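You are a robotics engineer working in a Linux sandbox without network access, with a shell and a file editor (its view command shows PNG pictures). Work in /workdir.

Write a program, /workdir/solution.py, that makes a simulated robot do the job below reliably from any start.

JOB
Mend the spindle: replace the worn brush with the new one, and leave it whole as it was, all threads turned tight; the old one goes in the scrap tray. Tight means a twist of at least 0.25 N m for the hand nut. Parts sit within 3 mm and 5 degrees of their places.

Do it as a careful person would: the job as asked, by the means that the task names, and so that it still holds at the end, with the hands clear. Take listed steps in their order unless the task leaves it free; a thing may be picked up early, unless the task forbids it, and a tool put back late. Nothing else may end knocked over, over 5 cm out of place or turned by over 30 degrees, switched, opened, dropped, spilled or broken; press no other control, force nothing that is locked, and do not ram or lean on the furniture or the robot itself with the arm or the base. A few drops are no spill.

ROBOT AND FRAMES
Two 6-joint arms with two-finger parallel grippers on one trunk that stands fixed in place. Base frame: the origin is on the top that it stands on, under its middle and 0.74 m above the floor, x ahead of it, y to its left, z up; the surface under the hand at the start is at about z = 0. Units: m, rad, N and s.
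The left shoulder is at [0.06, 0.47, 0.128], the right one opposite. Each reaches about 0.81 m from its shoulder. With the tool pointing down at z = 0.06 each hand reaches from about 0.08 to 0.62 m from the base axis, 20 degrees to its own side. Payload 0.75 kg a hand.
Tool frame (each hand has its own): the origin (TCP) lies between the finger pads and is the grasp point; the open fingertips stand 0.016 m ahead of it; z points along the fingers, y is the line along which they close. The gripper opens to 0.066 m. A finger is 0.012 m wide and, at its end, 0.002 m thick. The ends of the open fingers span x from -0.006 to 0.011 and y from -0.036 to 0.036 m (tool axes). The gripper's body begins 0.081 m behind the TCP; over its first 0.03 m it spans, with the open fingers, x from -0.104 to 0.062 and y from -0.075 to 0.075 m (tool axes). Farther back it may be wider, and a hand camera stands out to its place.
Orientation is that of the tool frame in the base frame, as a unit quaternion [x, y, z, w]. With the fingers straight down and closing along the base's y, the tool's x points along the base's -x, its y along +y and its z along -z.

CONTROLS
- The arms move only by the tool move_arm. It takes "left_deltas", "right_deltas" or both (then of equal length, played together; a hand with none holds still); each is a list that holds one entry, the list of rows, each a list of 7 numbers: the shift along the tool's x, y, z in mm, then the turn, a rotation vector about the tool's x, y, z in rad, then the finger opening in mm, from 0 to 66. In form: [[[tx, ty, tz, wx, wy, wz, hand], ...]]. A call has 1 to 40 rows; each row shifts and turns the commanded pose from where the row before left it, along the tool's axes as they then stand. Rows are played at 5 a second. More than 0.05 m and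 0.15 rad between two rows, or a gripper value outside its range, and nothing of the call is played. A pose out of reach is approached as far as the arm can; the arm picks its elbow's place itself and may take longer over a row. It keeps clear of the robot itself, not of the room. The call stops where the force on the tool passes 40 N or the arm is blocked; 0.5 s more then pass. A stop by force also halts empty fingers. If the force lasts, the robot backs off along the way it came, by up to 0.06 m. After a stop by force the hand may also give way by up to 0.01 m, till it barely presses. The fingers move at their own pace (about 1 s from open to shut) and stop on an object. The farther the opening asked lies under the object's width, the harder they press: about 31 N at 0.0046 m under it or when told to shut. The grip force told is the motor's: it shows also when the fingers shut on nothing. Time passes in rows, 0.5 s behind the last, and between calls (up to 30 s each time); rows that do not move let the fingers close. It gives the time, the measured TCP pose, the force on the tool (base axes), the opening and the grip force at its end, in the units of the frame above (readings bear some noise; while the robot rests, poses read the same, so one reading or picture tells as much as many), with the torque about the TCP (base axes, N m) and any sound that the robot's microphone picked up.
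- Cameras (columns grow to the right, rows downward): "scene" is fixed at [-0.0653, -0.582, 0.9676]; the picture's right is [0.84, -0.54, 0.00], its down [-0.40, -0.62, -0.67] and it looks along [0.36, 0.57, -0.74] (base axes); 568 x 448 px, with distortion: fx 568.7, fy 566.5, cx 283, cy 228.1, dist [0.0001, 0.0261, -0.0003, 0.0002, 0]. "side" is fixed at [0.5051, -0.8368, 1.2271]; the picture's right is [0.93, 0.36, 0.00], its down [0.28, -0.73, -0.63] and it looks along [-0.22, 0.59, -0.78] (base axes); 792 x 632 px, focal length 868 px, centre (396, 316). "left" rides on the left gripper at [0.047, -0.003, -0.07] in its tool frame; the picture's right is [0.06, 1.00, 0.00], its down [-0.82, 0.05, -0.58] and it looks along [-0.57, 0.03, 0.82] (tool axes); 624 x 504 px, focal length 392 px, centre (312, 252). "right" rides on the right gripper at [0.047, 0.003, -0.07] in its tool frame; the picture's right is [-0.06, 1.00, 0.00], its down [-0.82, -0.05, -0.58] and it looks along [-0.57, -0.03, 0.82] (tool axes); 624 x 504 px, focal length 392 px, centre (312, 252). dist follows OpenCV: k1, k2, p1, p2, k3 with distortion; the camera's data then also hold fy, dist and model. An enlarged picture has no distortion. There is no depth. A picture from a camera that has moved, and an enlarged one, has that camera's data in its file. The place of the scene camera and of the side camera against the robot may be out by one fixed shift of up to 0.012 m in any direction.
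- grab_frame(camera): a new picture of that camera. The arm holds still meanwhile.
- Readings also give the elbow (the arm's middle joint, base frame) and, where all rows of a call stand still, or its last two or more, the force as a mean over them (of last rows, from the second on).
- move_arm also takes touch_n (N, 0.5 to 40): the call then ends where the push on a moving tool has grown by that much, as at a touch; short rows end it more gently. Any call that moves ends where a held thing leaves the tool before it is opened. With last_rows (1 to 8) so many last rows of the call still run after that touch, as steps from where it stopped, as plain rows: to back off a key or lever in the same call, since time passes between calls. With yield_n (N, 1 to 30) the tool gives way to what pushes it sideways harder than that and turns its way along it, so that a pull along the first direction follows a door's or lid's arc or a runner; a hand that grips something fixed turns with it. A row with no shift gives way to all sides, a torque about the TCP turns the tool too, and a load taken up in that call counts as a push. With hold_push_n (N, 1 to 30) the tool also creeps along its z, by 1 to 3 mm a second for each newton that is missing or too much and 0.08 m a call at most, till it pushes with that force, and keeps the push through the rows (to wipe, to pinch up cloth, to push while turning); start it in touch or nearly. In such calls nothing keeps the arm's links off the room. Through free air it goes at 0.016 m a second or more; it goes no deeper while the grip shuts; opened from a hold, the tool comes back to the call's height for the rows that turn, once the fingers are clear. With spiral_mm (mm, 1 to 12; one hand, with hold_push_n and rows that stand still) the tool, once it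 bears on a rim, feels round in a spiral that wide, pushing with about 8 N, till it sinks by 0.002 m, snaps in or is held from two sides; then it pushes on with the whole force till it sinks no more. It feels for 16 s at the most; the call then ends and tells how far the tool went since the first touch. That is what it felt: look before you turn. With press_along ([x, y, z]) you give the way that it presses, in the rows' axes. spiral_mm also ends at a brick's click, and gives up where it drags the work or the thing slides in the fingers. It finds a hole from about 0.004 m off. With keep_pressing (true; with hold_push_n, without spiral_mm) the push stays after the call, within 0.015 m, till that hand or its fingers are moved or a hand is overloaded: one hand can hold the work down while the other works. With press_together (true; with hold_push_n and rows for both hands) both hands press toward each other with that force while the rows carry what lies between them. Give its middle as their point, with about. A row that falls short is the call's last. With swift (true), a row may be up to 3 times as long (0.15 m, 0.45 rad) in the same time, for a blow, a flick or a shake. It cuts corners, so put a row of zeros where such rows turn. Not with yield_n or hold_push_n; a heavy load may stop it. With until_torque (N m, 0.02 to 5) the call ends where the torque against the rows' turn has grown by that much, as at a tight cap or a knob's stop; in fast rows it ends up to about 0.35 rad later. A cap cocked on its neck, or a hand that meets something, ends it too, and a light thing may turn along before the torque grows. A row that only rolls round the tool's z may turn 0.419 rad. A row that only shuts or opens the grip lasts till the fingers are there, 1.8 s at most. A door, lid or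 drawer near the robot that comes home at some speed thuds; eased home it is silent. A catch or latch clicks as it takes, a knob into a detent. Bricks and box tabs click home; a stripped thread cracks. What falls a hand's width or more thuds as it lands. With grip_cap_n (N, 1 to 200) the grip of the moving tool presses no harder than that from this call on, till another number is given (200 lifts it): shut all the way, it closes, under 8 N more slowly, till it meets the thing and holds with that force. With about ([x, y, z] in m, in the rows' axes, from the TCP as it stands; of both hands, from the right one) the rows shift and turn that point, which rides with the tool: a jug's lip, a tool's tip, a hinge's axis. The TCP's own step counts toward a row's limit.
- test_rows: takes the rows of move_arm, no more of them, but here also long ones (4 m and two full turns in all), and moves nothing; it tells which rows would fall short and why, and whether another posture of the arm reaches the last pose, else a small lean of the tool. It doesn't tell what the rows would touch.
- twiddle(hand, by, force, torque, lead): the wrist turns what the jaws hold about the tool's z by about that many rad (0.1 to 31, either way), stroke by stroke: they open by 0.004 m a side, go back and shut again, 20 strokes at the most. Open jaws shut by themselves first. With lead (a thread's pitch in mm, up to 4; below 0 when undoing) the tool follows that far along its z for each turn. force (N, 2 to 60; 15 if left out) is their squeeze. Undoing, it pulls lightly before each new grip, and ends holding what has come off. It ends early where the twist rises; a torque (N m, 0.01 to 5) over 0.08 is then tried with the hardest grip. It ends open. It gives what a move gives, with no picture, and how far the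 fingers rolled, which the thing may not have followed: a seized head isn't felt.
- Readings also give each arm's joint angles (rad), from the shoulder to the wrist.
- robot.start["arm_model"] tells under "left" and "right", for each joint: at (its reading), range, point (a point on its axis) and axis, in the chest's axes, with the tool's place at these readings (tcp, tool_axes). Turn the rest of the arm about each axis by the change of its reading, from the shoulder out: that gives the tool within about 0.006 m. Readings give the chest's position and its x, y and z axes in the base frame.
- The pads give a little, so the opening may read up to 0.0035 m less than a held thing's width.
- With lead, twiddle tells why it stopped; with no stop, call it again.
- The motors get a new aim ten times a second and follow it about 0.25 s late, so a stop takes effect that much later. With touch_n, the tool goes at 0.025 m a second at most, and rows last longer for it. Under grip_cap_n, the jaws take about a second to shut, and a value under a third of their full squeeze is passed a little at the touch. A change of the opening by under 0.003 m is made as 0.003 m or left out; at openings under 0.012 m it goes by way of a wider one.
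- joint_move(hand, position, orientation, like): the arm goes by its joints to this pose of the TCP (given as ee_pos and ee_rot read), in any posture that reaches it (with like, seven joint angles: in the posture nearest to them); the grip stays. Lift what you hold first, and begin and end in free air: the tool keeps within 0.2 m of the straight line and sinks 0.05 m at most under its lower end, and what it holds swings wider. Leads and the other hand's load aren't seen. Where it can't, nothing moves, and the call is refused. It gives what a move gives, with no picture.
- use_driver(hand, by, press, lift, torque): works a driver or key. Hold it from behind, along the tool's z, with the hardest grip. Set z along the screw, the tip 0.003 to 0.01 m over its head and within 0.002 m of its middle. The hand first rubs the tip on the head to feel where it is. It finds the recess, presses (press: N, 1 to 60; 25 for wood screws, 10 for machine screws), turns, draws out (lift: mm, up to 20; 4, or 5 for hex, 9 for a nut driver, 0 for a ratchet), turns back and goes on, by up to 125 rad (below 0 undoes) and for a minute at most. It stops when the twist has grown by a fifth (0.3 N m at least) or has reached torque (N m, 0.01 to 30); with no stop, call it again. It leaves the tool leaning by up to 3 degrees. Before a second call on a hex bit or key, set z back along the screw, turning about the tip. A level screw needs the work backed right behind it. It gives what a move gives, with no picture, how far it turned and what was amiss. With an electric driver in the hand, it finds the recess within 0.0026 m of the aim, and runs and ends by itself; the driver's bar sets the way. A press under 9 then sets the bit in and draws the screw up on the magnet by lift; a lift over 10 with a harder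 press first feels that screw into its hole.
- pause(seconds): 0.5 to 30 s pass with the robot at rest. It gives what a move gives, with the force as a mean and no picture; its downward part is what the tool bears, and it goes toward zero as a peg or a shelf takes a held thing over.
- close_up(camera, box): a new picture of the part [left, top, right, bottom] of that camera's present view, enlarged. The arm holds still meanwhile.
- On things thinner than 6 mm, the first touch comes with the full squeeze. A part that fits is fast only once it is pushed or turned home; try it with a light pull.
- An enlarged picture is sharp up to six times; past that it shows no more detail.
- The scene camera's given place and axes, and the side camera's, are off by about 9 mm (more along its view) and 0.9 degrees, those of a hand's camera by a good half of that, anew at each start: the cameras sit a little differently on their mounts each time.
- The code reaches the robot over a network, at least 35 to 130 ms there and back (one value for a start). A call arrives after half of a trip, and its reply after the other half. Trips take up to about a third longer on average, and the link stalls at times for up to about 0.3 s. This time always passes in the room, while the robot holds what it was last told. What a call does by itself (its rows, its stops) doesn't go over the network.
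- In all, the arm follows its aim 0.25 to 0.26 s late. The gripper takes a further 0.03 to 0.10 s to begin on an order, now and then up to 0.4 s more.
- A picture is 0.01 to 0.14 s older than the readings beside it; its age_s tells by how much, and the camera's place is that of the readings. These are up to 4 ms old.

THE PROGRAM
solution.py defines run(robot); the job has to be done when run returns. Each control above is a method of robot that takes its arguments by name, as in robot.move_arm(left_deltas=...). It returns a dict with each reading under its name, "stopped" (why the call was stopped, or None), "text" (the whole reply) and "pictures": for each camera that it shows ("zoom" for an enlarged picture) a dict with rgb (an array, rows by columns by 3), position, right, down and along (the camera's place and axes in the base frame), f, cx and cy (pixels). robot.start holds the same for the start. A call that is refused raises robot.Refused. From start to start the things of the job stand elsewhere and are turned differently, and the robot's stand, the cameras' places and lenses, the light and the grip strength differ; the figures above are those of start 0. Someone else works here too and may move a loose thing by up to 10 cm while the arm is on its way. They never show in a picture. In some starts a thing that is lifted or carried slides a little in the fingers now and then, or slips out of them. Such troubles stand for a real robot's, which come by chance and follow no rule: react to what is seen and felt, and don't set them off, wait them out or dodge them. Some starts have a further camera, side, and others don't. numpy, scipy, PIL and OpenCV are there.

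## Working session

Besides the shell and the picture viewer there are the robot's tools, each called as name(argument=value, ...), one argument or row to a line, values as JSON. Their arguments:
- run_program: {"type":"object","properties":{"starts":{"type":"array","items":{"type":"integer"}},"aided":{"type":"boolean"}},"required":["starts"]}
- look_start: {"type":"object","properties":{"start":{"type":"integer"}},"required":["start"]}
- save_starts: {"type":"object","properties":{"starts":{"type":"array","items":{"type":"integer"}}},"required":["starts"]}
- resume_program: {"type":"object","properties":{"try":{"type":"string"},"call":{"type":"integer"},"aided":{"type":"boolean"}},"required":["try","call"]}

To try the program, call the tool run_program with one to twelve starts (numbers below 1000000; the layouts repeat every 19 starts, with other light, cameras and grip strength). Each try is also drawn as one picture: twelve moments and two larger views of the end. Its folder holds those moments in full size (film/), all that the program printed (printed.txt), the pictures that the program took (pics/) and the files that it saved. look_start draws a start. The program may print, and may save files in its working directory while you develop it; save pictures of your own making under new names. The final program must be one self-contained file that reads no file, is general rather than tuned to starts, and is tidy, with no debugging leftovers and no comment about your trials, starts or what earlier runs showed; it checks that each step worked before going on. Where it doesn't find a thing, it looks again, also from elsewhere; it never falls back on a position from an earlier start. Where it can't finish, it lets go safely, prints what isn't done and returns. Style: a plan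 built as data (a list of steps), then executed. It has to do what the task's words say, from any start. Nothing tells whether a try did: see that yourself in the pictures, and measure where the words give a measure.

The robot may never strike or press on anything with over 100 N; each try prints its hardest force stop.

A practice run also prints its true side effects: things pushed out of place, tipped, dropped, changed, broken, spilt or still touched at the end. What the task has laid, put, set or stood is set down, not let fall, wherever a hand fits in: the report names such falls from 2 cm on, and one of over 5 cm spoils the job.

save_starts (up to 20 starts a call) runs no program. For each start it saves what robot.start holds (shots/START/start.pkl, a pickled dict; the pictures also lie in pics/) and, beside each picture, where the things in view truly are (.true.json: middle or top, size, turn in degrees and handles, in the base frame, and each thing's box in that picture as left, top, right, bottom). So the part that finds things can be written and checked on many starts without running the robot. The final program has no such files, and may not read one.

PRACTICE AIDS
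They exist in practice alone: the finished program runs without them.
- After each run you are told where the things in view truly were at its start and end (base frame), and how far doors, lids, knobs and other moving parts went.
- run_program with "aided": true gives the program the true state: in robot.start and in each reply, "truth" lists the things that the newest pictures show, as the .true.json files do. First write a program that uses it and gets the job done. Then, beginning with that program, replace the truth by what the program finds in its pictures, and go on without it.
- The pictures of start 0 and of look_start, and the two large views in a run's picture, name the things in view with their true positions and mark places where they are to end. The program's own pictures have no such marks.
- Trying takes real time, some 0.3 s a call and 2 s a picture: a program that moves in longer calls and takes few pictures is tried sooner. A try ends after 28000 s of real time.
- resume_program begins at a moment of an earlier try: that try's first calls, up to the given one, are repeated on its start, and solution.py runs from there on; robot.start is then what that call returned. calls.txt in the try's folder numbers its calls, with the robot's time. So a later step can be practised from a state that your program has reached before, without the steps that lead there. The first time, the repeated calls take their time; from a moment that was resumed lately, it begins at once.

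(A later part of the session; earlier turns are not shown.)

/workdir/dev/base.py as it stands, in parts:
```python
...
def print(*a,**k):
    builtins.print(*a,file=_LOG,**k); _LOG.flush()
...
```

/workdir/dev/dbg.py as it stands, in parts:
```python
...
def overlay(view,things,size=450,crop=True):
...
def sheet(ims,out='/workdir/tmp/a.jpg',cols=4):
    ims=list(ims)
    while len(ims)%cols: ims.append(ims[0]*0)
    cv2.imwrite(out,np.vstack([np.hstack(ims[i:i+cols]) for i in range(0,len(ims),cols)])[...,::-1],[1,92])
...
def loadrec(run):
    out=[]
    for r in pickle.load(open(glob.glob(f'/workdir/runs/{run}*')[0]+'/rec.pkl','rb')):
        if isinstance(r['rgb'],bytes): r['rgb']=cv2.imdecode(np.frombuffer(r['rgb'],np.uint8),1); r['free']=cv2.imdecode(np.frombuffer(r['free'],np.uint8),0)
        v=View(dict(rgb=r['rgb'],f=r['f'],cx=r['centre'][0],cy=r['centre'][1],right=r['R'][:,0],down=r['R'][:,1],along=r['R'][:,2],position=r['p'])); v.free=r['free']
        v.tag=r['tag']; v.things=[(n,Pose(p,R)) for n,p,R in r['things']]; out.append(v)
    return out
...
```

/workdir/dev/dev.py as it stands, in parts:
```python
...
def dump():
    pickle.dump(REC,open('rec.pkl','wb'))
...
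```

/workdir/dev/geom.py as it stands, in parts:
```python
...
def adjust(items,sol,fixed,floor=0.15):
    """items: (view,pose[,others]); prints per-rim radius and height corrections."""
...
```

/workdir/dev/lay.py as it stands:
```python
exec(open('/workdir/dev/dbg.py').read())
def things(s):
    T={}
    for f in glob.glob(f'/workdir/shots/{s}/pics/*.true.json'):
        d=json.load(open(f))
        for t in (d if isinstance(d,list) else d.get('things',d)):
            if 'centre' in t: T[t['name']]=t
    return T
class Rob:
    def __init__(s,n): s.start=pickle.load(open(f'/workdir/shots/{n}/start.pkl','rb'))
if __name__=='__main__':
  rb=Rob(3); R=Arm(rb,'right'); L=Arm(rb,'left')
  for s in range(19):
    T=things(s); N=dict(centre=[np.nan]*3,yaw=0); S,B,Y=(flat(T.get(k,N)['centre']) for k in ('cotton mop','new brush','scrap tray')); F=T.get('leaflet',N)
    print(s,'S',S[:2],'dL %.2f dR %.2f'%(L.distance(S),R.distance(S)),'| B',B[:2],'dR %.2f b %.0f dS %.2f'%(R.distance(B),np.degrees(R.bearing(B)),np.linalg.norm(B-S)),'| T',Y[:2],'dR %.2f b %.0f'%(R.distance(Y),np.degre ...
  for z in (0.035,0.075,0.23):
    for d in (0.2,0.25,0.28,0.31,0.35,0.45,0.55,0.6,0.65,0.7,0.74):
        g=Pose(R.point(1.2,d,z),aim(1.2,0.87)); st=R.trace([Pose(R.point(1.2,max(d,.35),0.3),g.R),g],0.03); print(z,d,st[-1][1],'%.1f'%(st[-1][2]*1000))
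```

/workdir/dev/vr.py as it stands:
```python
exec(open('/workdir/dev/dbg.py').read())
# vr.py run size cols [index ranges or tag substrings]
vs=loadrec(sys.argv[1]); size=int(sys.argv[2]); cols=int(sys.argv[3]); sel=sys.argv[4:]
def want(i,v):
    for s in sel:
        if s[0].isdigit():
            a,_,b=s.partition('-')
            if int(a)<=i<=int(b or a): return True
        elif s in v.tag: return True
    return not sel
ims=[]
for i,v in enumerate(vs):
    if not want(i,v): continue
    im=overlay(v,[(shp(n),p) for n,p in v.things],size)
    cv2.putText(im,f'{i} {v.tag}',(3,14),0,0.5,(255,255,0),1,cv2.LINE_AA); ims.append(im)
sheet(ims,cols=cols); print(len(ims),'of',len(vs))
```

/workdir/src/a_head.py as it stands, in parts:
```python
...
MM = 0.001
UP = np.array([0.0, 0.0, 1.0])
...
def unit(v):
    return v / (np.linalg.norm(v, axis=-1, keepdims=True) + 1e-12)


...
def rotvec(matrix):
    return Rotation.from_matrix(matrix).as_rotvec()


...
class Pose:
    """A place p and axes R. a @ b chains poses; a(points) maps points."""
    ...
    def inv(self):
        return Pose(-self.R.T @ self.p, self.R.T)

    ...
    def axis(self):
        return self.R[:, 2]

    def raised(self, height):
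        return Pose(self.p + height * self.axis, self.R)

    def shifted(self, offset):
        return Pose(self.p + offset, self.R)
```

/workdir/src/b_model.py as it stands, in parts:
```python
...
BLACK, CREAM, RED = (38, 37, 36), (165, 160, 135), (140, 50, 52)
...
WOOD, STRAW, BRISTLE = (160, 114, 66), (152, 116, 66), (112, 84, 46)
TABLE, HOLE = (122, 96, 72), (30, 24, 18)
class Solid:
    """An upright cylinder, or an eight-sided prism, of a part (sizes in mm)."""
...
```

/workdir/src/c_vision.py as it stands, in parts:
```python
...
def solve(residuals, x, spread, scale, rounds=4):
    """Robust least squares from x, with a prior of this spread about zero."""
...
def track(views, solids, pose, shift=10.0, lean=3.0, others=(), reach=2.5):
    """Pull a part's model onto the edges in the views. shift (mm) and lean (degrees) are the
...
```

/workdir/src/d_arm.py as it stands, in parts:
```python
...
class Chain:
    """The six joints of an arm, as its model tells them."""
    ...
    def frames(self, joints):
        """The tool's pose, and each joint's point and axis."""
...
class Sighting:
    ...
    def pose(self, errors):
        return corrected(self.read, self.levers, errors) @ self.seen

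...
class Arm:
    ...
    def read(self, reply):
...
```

View /workdir/tmp/a.png

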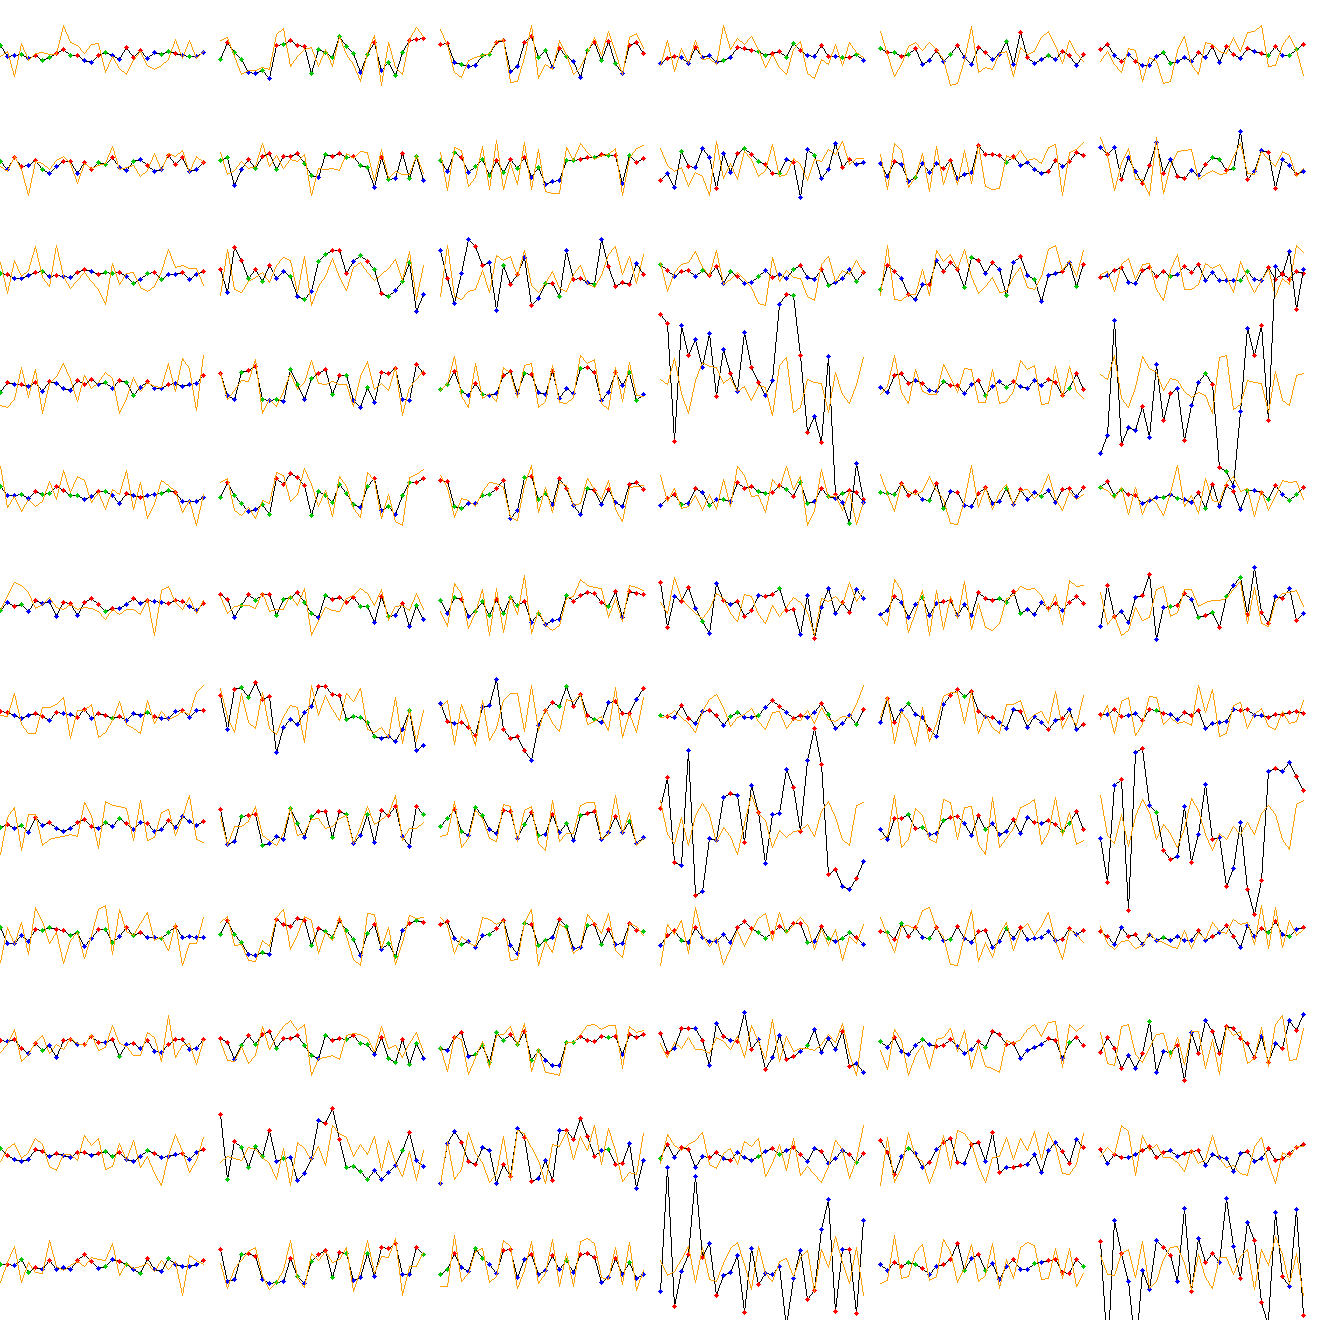

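```bash
cd /workdir && cat > dev/fr.py <<'E'
exec(open('/workdir/dev/dbg.py').read())
from scipy.optimize import least_squares
np.set_printoptions(precision=3,suppress=True,linewidth=200)
im=np.full((3*4*110,6*220,3),255,np.uint8); row=0
OUT=[]
for s in (0,3,15):
    D=pickle.load(open(f'runs/011_start{s}/fr.pkl','rb')); st=pickle.load(open(f'shots/{s}/start.pkl','rb'))
    for g in range(4):
        G=D[g*30:g*30+30]; side=G[0]['key'][0]; ch=Chain(st['arm_model'][side],np.array(st['chest position']))
        steps=[ch.frames(d['q0'])[0].inv@ch.frames(d['q0']+d['dq'])[0] for d in G]
        q1=np.array([d['q1'] for d in G]); tau=np.array([d['tau'] for d in G]); mv=np.array([d['q1']-d['q0'] for d in G])
        def ik(P,q):
            for _ in range(5):
                T,pts,ax=ch.frames(q); J=np.c_[np.cross(ax,T.p-pts),ax].T
                q=q+np.linalg.solve(J.T@J+1e-7*np.eye(6),J.T@np.r_[P.p-T.p,rotvec(P.R@T.R.T)])
            return q
        def lags(d):
            C=ch.frames(G[0]['q0']+d)[0]; L=[]
            for S,q in zip(steps,q1):
                C=C@S; L.append(ik(C,q)-q)
            return np.array(L)
        def res(d,full=False):
            L=lags(d); R=[];co=[]
            for j in range(6):
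                A=np.c_[tau[:,j],np.ones(30)]; c=np.linalg.lstsq(A,L[:,j],rcond=None)[0]; R.append(L[:,j]-A@c); co.append(c)
            if full: return L,np.array(co),np.array(R)
            return np.r_[np.concatenate(R),np.array(co)[[0,3,5],1]*3,d*0.05]
        d=least_squares(res,np.zeros(6),x_scale=0.01).x; L,co,R=res(d,True)
        print(s,side,g,'q',q1.mean(0),'slope',co[:,0],'\n      const',co[:,1],'rms',R.std(1))
        print('      tau moving+',[round(np.median(tau[mv[:,j]>0.006,j]),2) for j in range(6)],'moving-',[round(np.median(tau[mv[:,j]<-0.006,j]),2) for j in range(6)])
        OUT.append(dict(s=s,g=g,L=L,tau=tau,mv=mv,q=q1))
        for j in range(6):
            x0,y0=j*220+110,row*110+55; l=L[:,j]-np.median(L[:,j])
            cv2.line(im,(x0-100,y0),(x0+100,y0),(200,200,200));cv2.line(im,(x0,y0-50),(x0,y0+50),(200,200,200))
            for a,b in zip(mv[:,j],l): cv2.circle(im,(int(x0+a*1500),int(y0-b*2200)),2,(0,0,0),-1)
        row+=1
cv2.imwrite('tmp/a.png',im); pickle.dump(OUT,open('tmp/fr.pkl','wb'))
E
python3 dev/fr.py 2>&1 | sed 's/np.float64//g'
```

```text
0 left 0 q [-0.911 -0.016  1.669  0.022  1.481 -0.02 ] slope [ 0.001 -0.01  -0.008 -0.011  0.002 -0.036] 
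      const [-0.     0.016 -0.038 -0.     0.011  0.   ] rms [0.002 0.006 0.004 0.003 0.005 0.004]
      tau moving+ [(-0.05), (-0.64), (-0.77), (-0.09), (0.2), (-0.01)] moving- [(0.03), (0.74), (0.89), (0.02), (-0.12), (-0.01)]
0 left 1 q [-0.905 -0.404  2.349 -0.013  0.361 -0.001] slope [-0.007 -0.007 -0.006  0.057 -0.004 -0.089] 
      const [ 0.    -0.001 -0.002  0.    -0.023  0.001] rms [0.003 0.006 0.003 0.008 0.005 0.007]
      tau moving+ [(-0.08), (0.09), (-0.93), (-0.01), (-0.37), (0.01)] moving- [(0.11), (0.29), (1.16), (0.02), (-0.17), (-0.02)]
0 right 2 q [ 1.266  0.762  0.548 -0.002  0.986 -0.008] slope [ 0.001 -0.     0.001 -0.009 -0.002 -0.002] 
      const [ 0.    -0.016  0.009  0.    -0.004 -0.001] rms [0.002 0.011 0.012 0.004 0.008 0.003]
      tau moving+ [(0.09), (0.8), (-0.43), (-0.07), (-0.31), (0.0)] moving- [(-0.14), (-0.22), (1.66), (0.01), (0.18), (-0.01)]
0 right 3 q [ 1.178 -0.098  2.195  0.009  0.114 -0.01 ] slope [ 0.    -0.01  -0.006  0.161 -0.004 -0.159] 
      const [ 0.    -0.058  0.091 -0.007 -0.012 -0.009] rms [0.003 0.009 0.003 0.025 0.005 0.026]
      tau moving+ [(-0.04), (0.15), (-0.97), (-0.01), (0.28), (0.0)] moving- [(0.06), (0.51), (1.11), (0.01), (0.13), (-0.01)]
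3 left 0 q [-0.908 -0.015  1.664  0.023  1.487 -0.018] slope [-0.005 -0.011 -0.008 -0.016 -0.    -0.011] 
      const [-0.     0.005 -0.022 -0.     0.004 -0.   ] rms [0.002 0.006 0.004 0.004 0.004 0.005]
      tau moving+ [(-0.08), (-0.33), (-0.52), (-0.05), (-0.17), (-0.01)] moving- [(0.07), (0.83), (0.68), (0.08), (0.01), (0.01)]
3 left 1 q [-0.9   -0.406  2.343 -0.027  0.369  0.011] slope [ 0.    -0.005 -0.006 -0.077 -0.004 -0.097] 
      const [ 0.     0.008 -0.034  0.     0.006  0.001] rms [0.003 0.006 0.003 0.01  0.004 0.011]
      tau moving+ [(-0.01), (-0.0), (-1.05), (-0.01), (-0.32), (0.03)] moving- [(0.05), (0.07), (1.1), (-0.02), (0.17), (-0.03)]
3 right 2 q [ 1.264  0.755  0.562  0.004  0.982 -0.013] slope [-0.    -0.004  0.    -0.012 -0.003 -0.01 ] 
      const [-0.    -0.062  0.008  0.    -0.009  0.   ] rms [0.002 0.014 0.012 0.004 0.007 0.003]
      tau moving+ [(-0.14), (0.16), (-1.38), (-0.02), (-0.67), (0.02)] moving- [(-0.04), (0.19), (0.82), (0.0), (-0.59), (-0.01)]
3 right 3 q [ 1.174 -0.095  2.192  0.031  0.113 -0.039] slope [-0.005 -0.011 -0.006  0.13  -0.003 -0.124] 
      const [-0.    -0.063  0.055  0.003  0.01   0.007] rms [0.003 0.007 0.004 0.027 0.005 0.029]
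      tau moving+ [(-0.06), (-0.11), (-1.17), (-0.02), (0.23), (-0.0)] moving- [(0.15), (0.74), (1.02), (0.02), (0.36), (0.01)]
15 left 0 q [-0.908 -0.016  1.671  0.026  1.476 -0.021] slope [-0.005 -0.01  -0.006 -0.01   0.    -0.097] 
      const [-0.     0.016 -0.049  0.     0.013 -0.   ] rms [0.003 0.006 0.004 0.004 0.004 0.004]
      tau moving+ [(-0.2), (-0.52), (-0.63), (-0.06), (0.03), (0.01)] moving- [(0.02), (0.9), (1.1), (0.07), (0.0), (0.02)]
15 left 1 q [-0.915 -0.393  2.348  0.019  0.352 -0.039] slope [-0.004 -0.004 -0.006 -0.017 -0.001 -0.017] 
      const [-0.     0.019 -0.011  0.001  0.002  0.002] rms [0.004 0.006 0.003 0.009 0.004 0.01 ]
      tau moving+ [(-0.11), (-0.19), (-1.22), (-0.02), (-0.42), (0.04)] moving- [(0.02), (0.26), (1.35), (0.01), (0.06), (-0.04)]
15 right 2 q [ 1.264  0.713  0.617  0.01   0.949 -0.012] slope [-0.001 -0.002 -0.003 -0.003 -0.001 -0.005] 
      const [ 0.    -0.044 -0.004  0.001 -0.009  0.002] rms [0.003 0.013 0.011 0.003 0.007 0.004]
      tau moving+ [(-0.38), (0.59), (-0.88), (0.03), (-0.31), (-0.01)] moving- [(0.01), (0.67), (0.33), (-0.05), (-0.36), (-0.0)]
15 right 3 q [ 1.179 -0.097  2.196  0.076  0.113 -0.081] slope [-0.002 -0.01  -0.007  0.195  0.001 -0.197] 
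      const [ 0.    -0.044 -0.06  -0.     0.02   0.004] rms [0.003 0.006 0.004 0.025 0.005 0.027]
      tau moving+ [(-0.02), (0.04), (-0.81), (-0.06), (0.37), (-0.03)] moving- [(-0.05), (0.89), (0.99), (-0.01), (0.17), (-0.03)]
```

View /workdir/tmp/a.png

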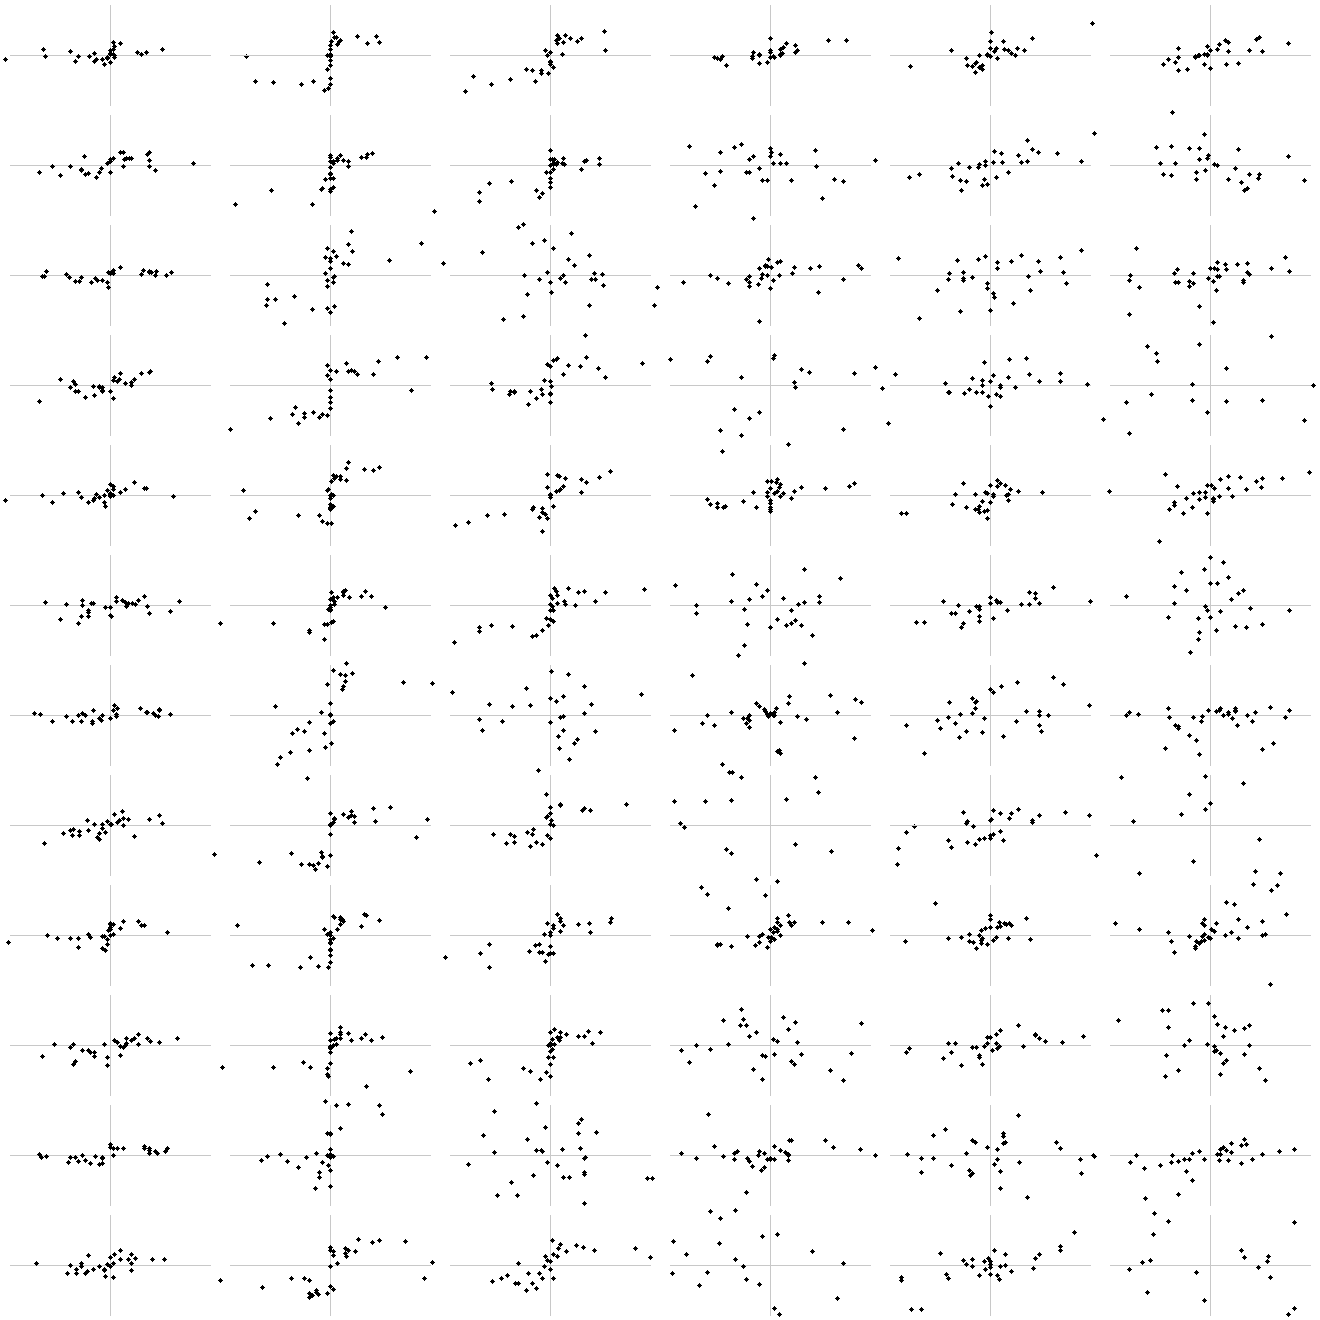

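```bash
cd /workdir && python3 dev/vr.py 010_start0 480 3 22-27 && grep -n "#2[2-7]" runs/010_start0/log.txt; nproc
```

```text
6 of 28
155:  #22 see_held share=0.97 n=120 p=[278.  196.7 180.2] d=[ 2.6 -2.4 -1.1] lean=[-0.05 -0.01] sp=[0.3 0.3 0.1 0.3 0.4]
167:  #23 see_spindle share=0.82 n=172 p=[277.5 199.3   0.6] d=[-1.3 -3.   0.6] lean=[ 0.02 -0.29] sp=[0.6 0.3 0.2 0.2 0.3]
173:  #24 see_held share=0.85 n=118 p=[277.1 197.9 168.4] d=[-1.2 -3.5  0.8] lean=[0.39 0.74] sp=[0.2 0.4 0.1 0.3 0.4]
191:  #25 see_loose share=0.92 n=198 p=[ 177.2 -148.3    1. ] d=[-1.9 -2.4  1. ] lean=[-0.2   0.01] sp=[0.2 0.5 0.3 0.3 0.3]
198:  #26 see_held share=0.77 n=128 p=[ 171.6 -160.2   32.2] d=[-2.2 -4.6  1.1] lean=[0.64 1.68] sp=[0.2 0.3 0.1 0.2 0.3]
200:  #27 see_held share=0.74 n=120 p=[283.8 200.6 206.5] d=[ 0.6 -1.   0.2] lean=[-0.18  0.19] sp=[0.2 0.3 0.1 0.3 0.3]
2
```

View /workdir/tmp/a.jpg

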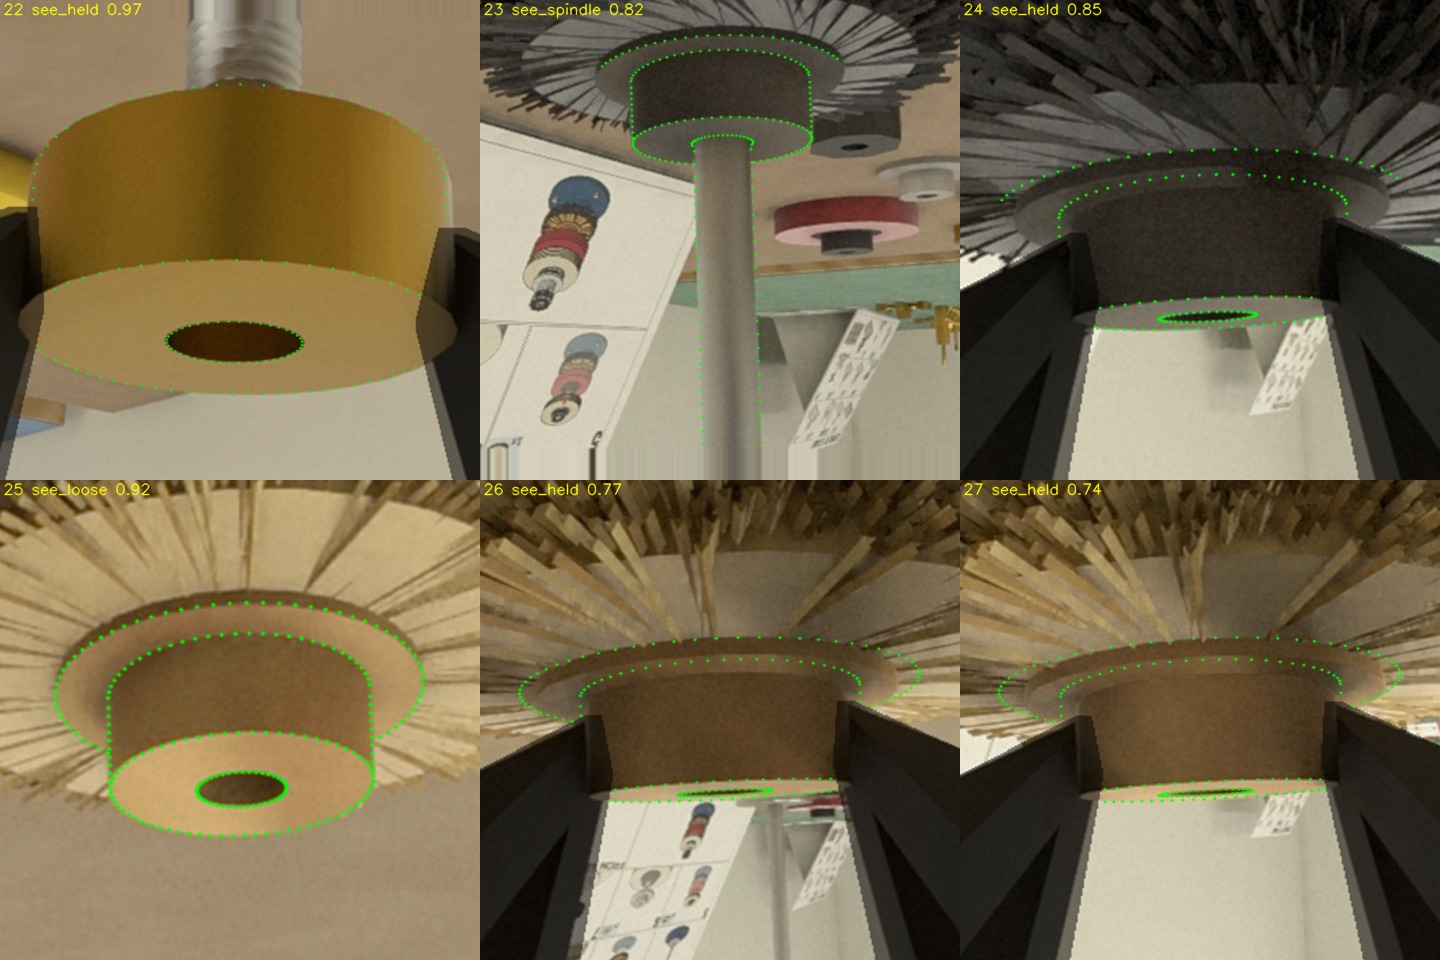

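```bash
cd /workdir && cat > dev/g2.py <<'E'
exec(open('/workdir/dev/geom.py').read().split("if __name__")[0])
vs=loadrec('010_start0')
def brush(b,s,h): return [Solid(50,2,14.5,b,False),Solid(43,14,15.9,s,False),Solid(25.3,15.9,17.9,h),Solid(18.1,17.9,30.5,h),Solid(6.2,-0.2,30.6,HOLE)]
N=brush(BRISTLE,STRAW,WOOD); W=brush(BLACK,(70,70,70),BLACK)
ims=[];items=[]
for i,sol,d,z in((23,W,(0,0,0),40.2),(24,W,(1.2,3.5,-.8),0),(25,N,(0,0,0),0),(26,N,(2.2,4.6,-1.1),0),(27,N,(1.6,5.6,-1.3),0)):
    v=vs[i]; p=v.things[0][1].raised(z*MM).shifted(np.array(d)*MM)
    if i in(24,26,27): p=Pose(p.p)
    for k in range(2): f=track([v],sol,p if k==0 else f.pose,5,2,(),2.5 if k==0 else 1.5)
    print(i,f.share,f.count,(f.pose.p-p.p)*1000,np.degrees(f.pose.axis[:2]),f.spread)
    ims.append(overlay(v,[(sol,f.pose)],480)); items.append((v,f.pose))
sheet(ims,cols=3)
adjust(items[2:],N,{('r',3),('hi',3)}); adjust(items[:2],W,{('r',3),('hi',3)})
E
python3 dev/g2.py
```

```text
23 0.8117647058823529 207 [ 0.29  0.99 -0.3 ] [-0.06 -0.33] [0.46 0.24 0.17 0.22 0.24 0.  ]
24 0.9242424242424242 183 [ 1.5   4.02 -0.1 ] [0.11 0.18] [0.14 0.28 0.07 0.24 0.22 0.  ]
25 0.8666666666666667 221 [ 0.29  0.84 -0.33] [-0.22 -0.1 ] [0.18 0.48 0.23 0.28 0.26 0.  ]
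26 0.69 138 [-2.14 -4.68  1.1 ] [0.77 1.64] [0.14 0.27 0.06 0.24 0.23 0.  ]
27 0.7236180904522613 144 [-2.04 -4.16  1.24] [-0.16 -0.11] [0.15 0.28 0.07 0.24 0.24 0.  ]
median 0.32638225508099783
2  r 25.3>24.89 (243,0.55) lo 15.9>16.22 (83,0.52) hi 17.9>17.97 (156,0.57)
3  r 18.1>18.10 (257,0.68) lo 17.9>17.99 (83,0.46) hi 30.5>30.50 (147,0.81)
4  r 6.2>5.94 (113,0.89) hi 30.6>30.54 (113,0.89)
median 0.2386625142960379
2  r 25.3>24.98 (172,0.84) lo 15.9>16.27 (70,0.84) hi 17.9>18.06 (100,0.85)
3  r 18.1>18.10 (178,0.88) lo 17.9>18.05 (55,0.95) hi 30.5>30.50 (103,0.91)
4  r 6.2>6.09 (73,0.79) hi 30.6>30.56 (73,0.79)
```

View /workdir/tmp/a.jpg

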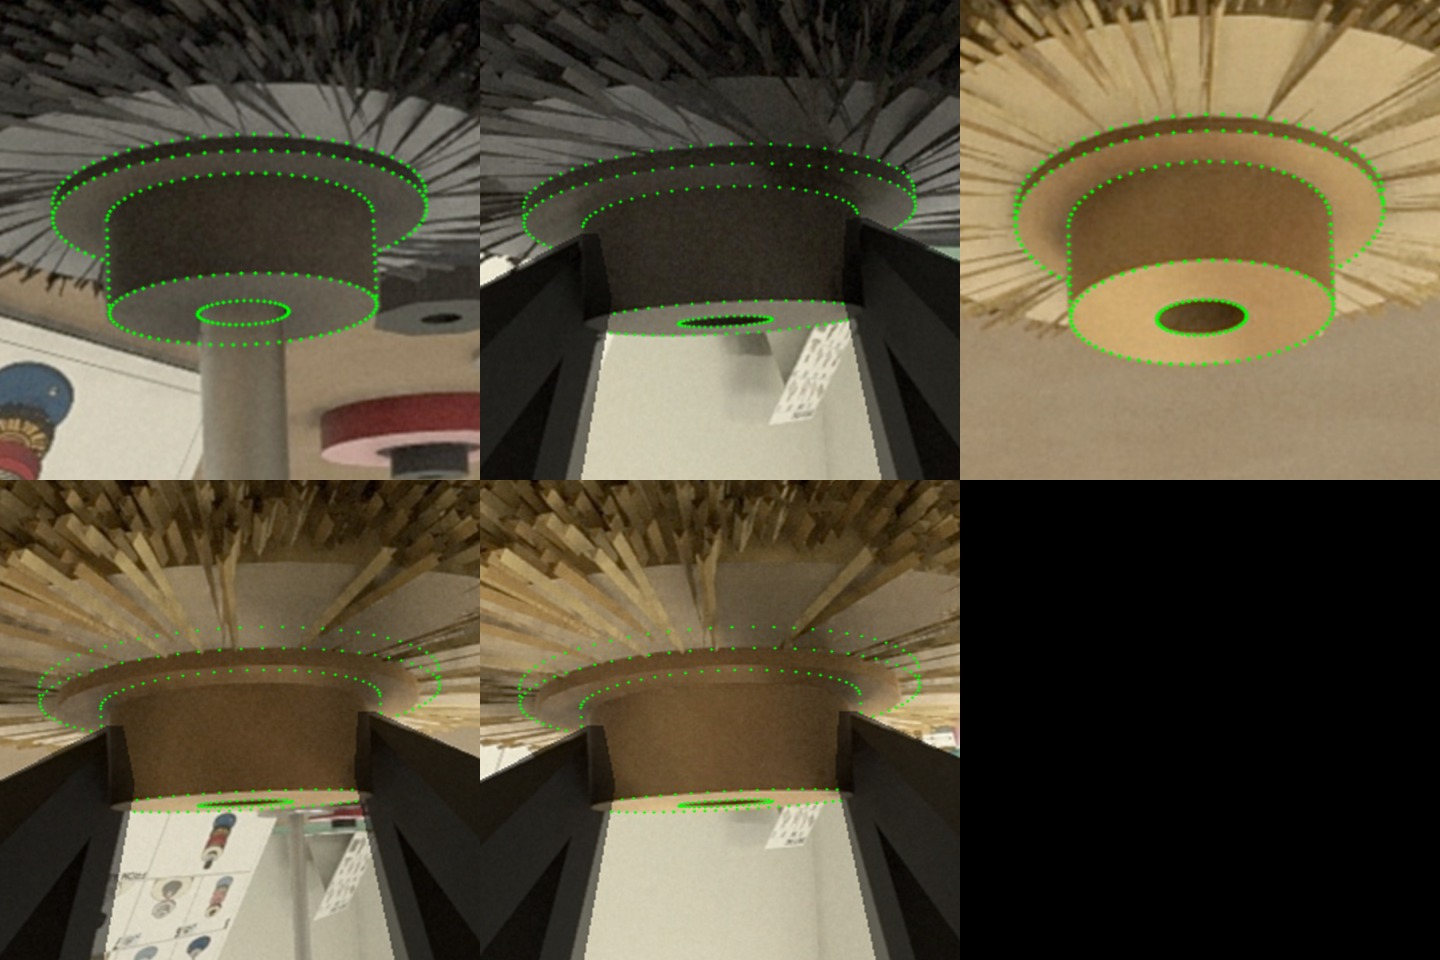

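```bash
cd /workdir && cat > dev/g2.py <<'E'
exec(open('/workdir/dev/geom.py').read().split("if __name__")[0])
vs=loadrec('010_start0')
def brush(b,s,h): return [Solid(50,2,14.5,b,False),Solid(43,14,16.1,s,False),Solid(25,16.1,18,h),Solid(18.1,18,30.5,h),Solid(6.1,-0.2,30.6,HOLE)]
N=brush(BRISTLE,STRAW,WOOD); W=brush(BLACK,(70,70,70),BLACK)
ims=[];items=[]
for i,sol,d,z in((23,W,(0,0,0),40.2),(24,W,(1.2,3.5,-.8),0),(25,N,(0,0,0),0),(26,N,(2.2,4.6,-1.1),0),(27,N,(1.6,5.6,-1.3),0)):
    v=vs[i]; p=v.things[0][1].raised(z*MM).shifted(np.array(d)*MM)
    if i in(24,26,27): p=Pose(p.p)
    ray=unit(p(UP*0.03)-v.pose.p); F=[]
    for o in (-6,-3,0,3,6):
        f=track([v],sol,p.shifted(ray*o*MM),5,2,(),1.5); f=track([v],sol,f.pose,20,10,(),1.5); F.append(f)
        print(i,o,'%.2f'%f.share,f.count,(f.pose.p-p.p)*1000,np.degrees(f.pose.axis[:2]))
    f=max(F,key=lambda f:f.share)
    ims.append(overlay(v,[(sol,f.pose)],480)); items.append((v,f.pose))
sheet(ims,cols=3)
adjust(items[2:],N,{('r',3),('hi',3)}); adjust(items[:2],W,{('r',3),('hi',3)})
E
python3 dev/g2.py; python3 - <<'E'
exec(open('/workdir/dev/lay.py').read().split("if __name__")[0])
for k,t in things(0).items(): print(t)
E
```

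```text
23 -6 0.86 219 [-0.23 -0.68  0.14] [-0.08 -0.22]
23 -3 0.86 220 [-0.26 -0.76  0.17] [-0.08 -0.21]
23 0 0.86 219 [-0.26 -0.75  0.16] [-0.08 -0.2 ]
23 3 0.86 219 [-0.26 -0.77  0.17] [-0.08 -0.21]
23 6 0.85 218 [-0.27 -0.79  0.17] [-0.08 -0.19]
24 -6 0.65 129 [-1.58 -6.15  1.06] [1.12 0.56]
24 -3 0.72 142 [-1.15 -4.34  0.9 ] [0.18 0.82]
24 0 0.73 144 [-1.27 -3.85  0.85] [0.14 0.79]
24 3 0.91 179 [1.22 3.09 0.01] [0.08 0.23]
24 6 0.91 179 [1.19 3.07 0.02] [0.09 0.24]
25 -6 0.94 240 [-0.32 -0.7   0.3 ] [-0.04 -0.06]
25 -3 0.94 239 [-0.29 -0.68  0.28] [-0.07 -0.03]
25 0 0.94 239 [-0.28 -0.69  0.28] [-0.09 -0.03]
25 3 0.94 239 [-0.31 -0.68  0.29] [-0.05 -0.05]
25 6 0.95 241 [-0.3  -0.73  0.3 ] [-0.07 -0.01]
26 -6 0.65 129 [-2.94 -7.86  1.38] [1.01 1.84]
26 -3 0.70 141 [-2.49 -5.97  1.22] [0.88 1.75]
26 0 0.69 139 [-2.45 -5.82  1.21] [0.9 1.7]
26 3 0.92 183 [0.86 1.6  0.44] [0.6  1.33]
26 6 0.92 184 [0.86 1.59 0.44] [0.59 1.33]
27 -6 0.65 126 [-2.34 -7.14  1.35] [-0.18  0.55]
27 -3 0.72 144 [-1.7  -5.04  1.25] [-0.17  0.03]
27 0 0.71 141 [-2.05 -4.58  1.26] [-0.09 -0.19]
27 3 0.92 183 [0.44 1.91 0.84] [-0.23 -0.32]
27 6 0.92 182 [0.43 1.91 0.84] [-0.23 -0.32]
median 0.23160365031811692
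2  r 25.0>24.88 (253,0.78) lo 16.1>16.25 (104,0.76) hi 18.0>18.08 (144,0.81)
3  r 18.1>18.10 (261,0.80) lo 18.0>18.10 (82,0.80) hi 30.5>30.50 (157,0.82)
4  r 6.1>5.96 (121,0.90) hi 30.6>30.56 (121,0.90)
median 0.24591224340900797
2  r 25.0>24.92 (171,0.85) lo 16.1>16.29 (69,0.83) hi 18.0>18.08 (100,0.87)
3  r 18.1>18.10 (177,0.86) lo 18.0>18.08 (56,0.95) hi 30.5>30.50 (101,0.91)
4  r 6.1>6.09 (73,0.79) hi 30.6>30.56 (73,0.79)
{'name': 'new brush', 'centre': [0.178, -0.146, 0.016], 'size': [0.102, 0.102, 0.031], 'yaw': 81.0, 'tilt': 0, 'foot_top_z': [0.0, 0.031]}
{'name': 'felt disc', 'centre': [0.28, 0.2, 0.1], 'size': [0.102, 0.102, 0.031], 'yaw': -90.0, 'tilt': 0, 'foot_top_z': [0.085, 0.116]}
{'name': 'cotton mop', 'centre': [0.28, 0.2, 0.131], 'size': [0.102, 0.102, 0.031], 'yaw': -90.0, 'tilt': 0, 'foot_top_z': [0.116, 0.147], 'box': [224, 0, 397, 142]}
{'name': 'clamp flange', 'centre': [0.28, 0.2, 0.155], 'size': [0.058, 0.058, 0.017], 'yaw': -90.0, 'tilt': 0, 'foot_top_z': [0.147, 0.164], 'box': [259, 2, 361, 115]}
{'name': 'hand nut', 'centre': [0.28, 0.2, 0.174], 'size': [0.042, 0.042, 0.021], 'yaw': -90.0, 'tilt': 0, 'foot_top_z': [0.164, 0.185], 'box': [267, 22, 351, 116]}
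{'name': 'worn brush', 'centre': [0.28, 0.2, 0.056], 'size': [0.102, 0.102, 0.031], 'yaw': -90.0, 'tilt': 0, 'foot_top_z': [0.04, 0.071]}
{'name': 'leaflet', 'centre': [0.546, 0.352, 0.133], 'size': [0.42, 0.193, 0.265], 'yaw': -78.0, 'tilt': 0, 'foot_top_z': [0.0, 0.265], 'box': [218, 202, 624, 504]}
```

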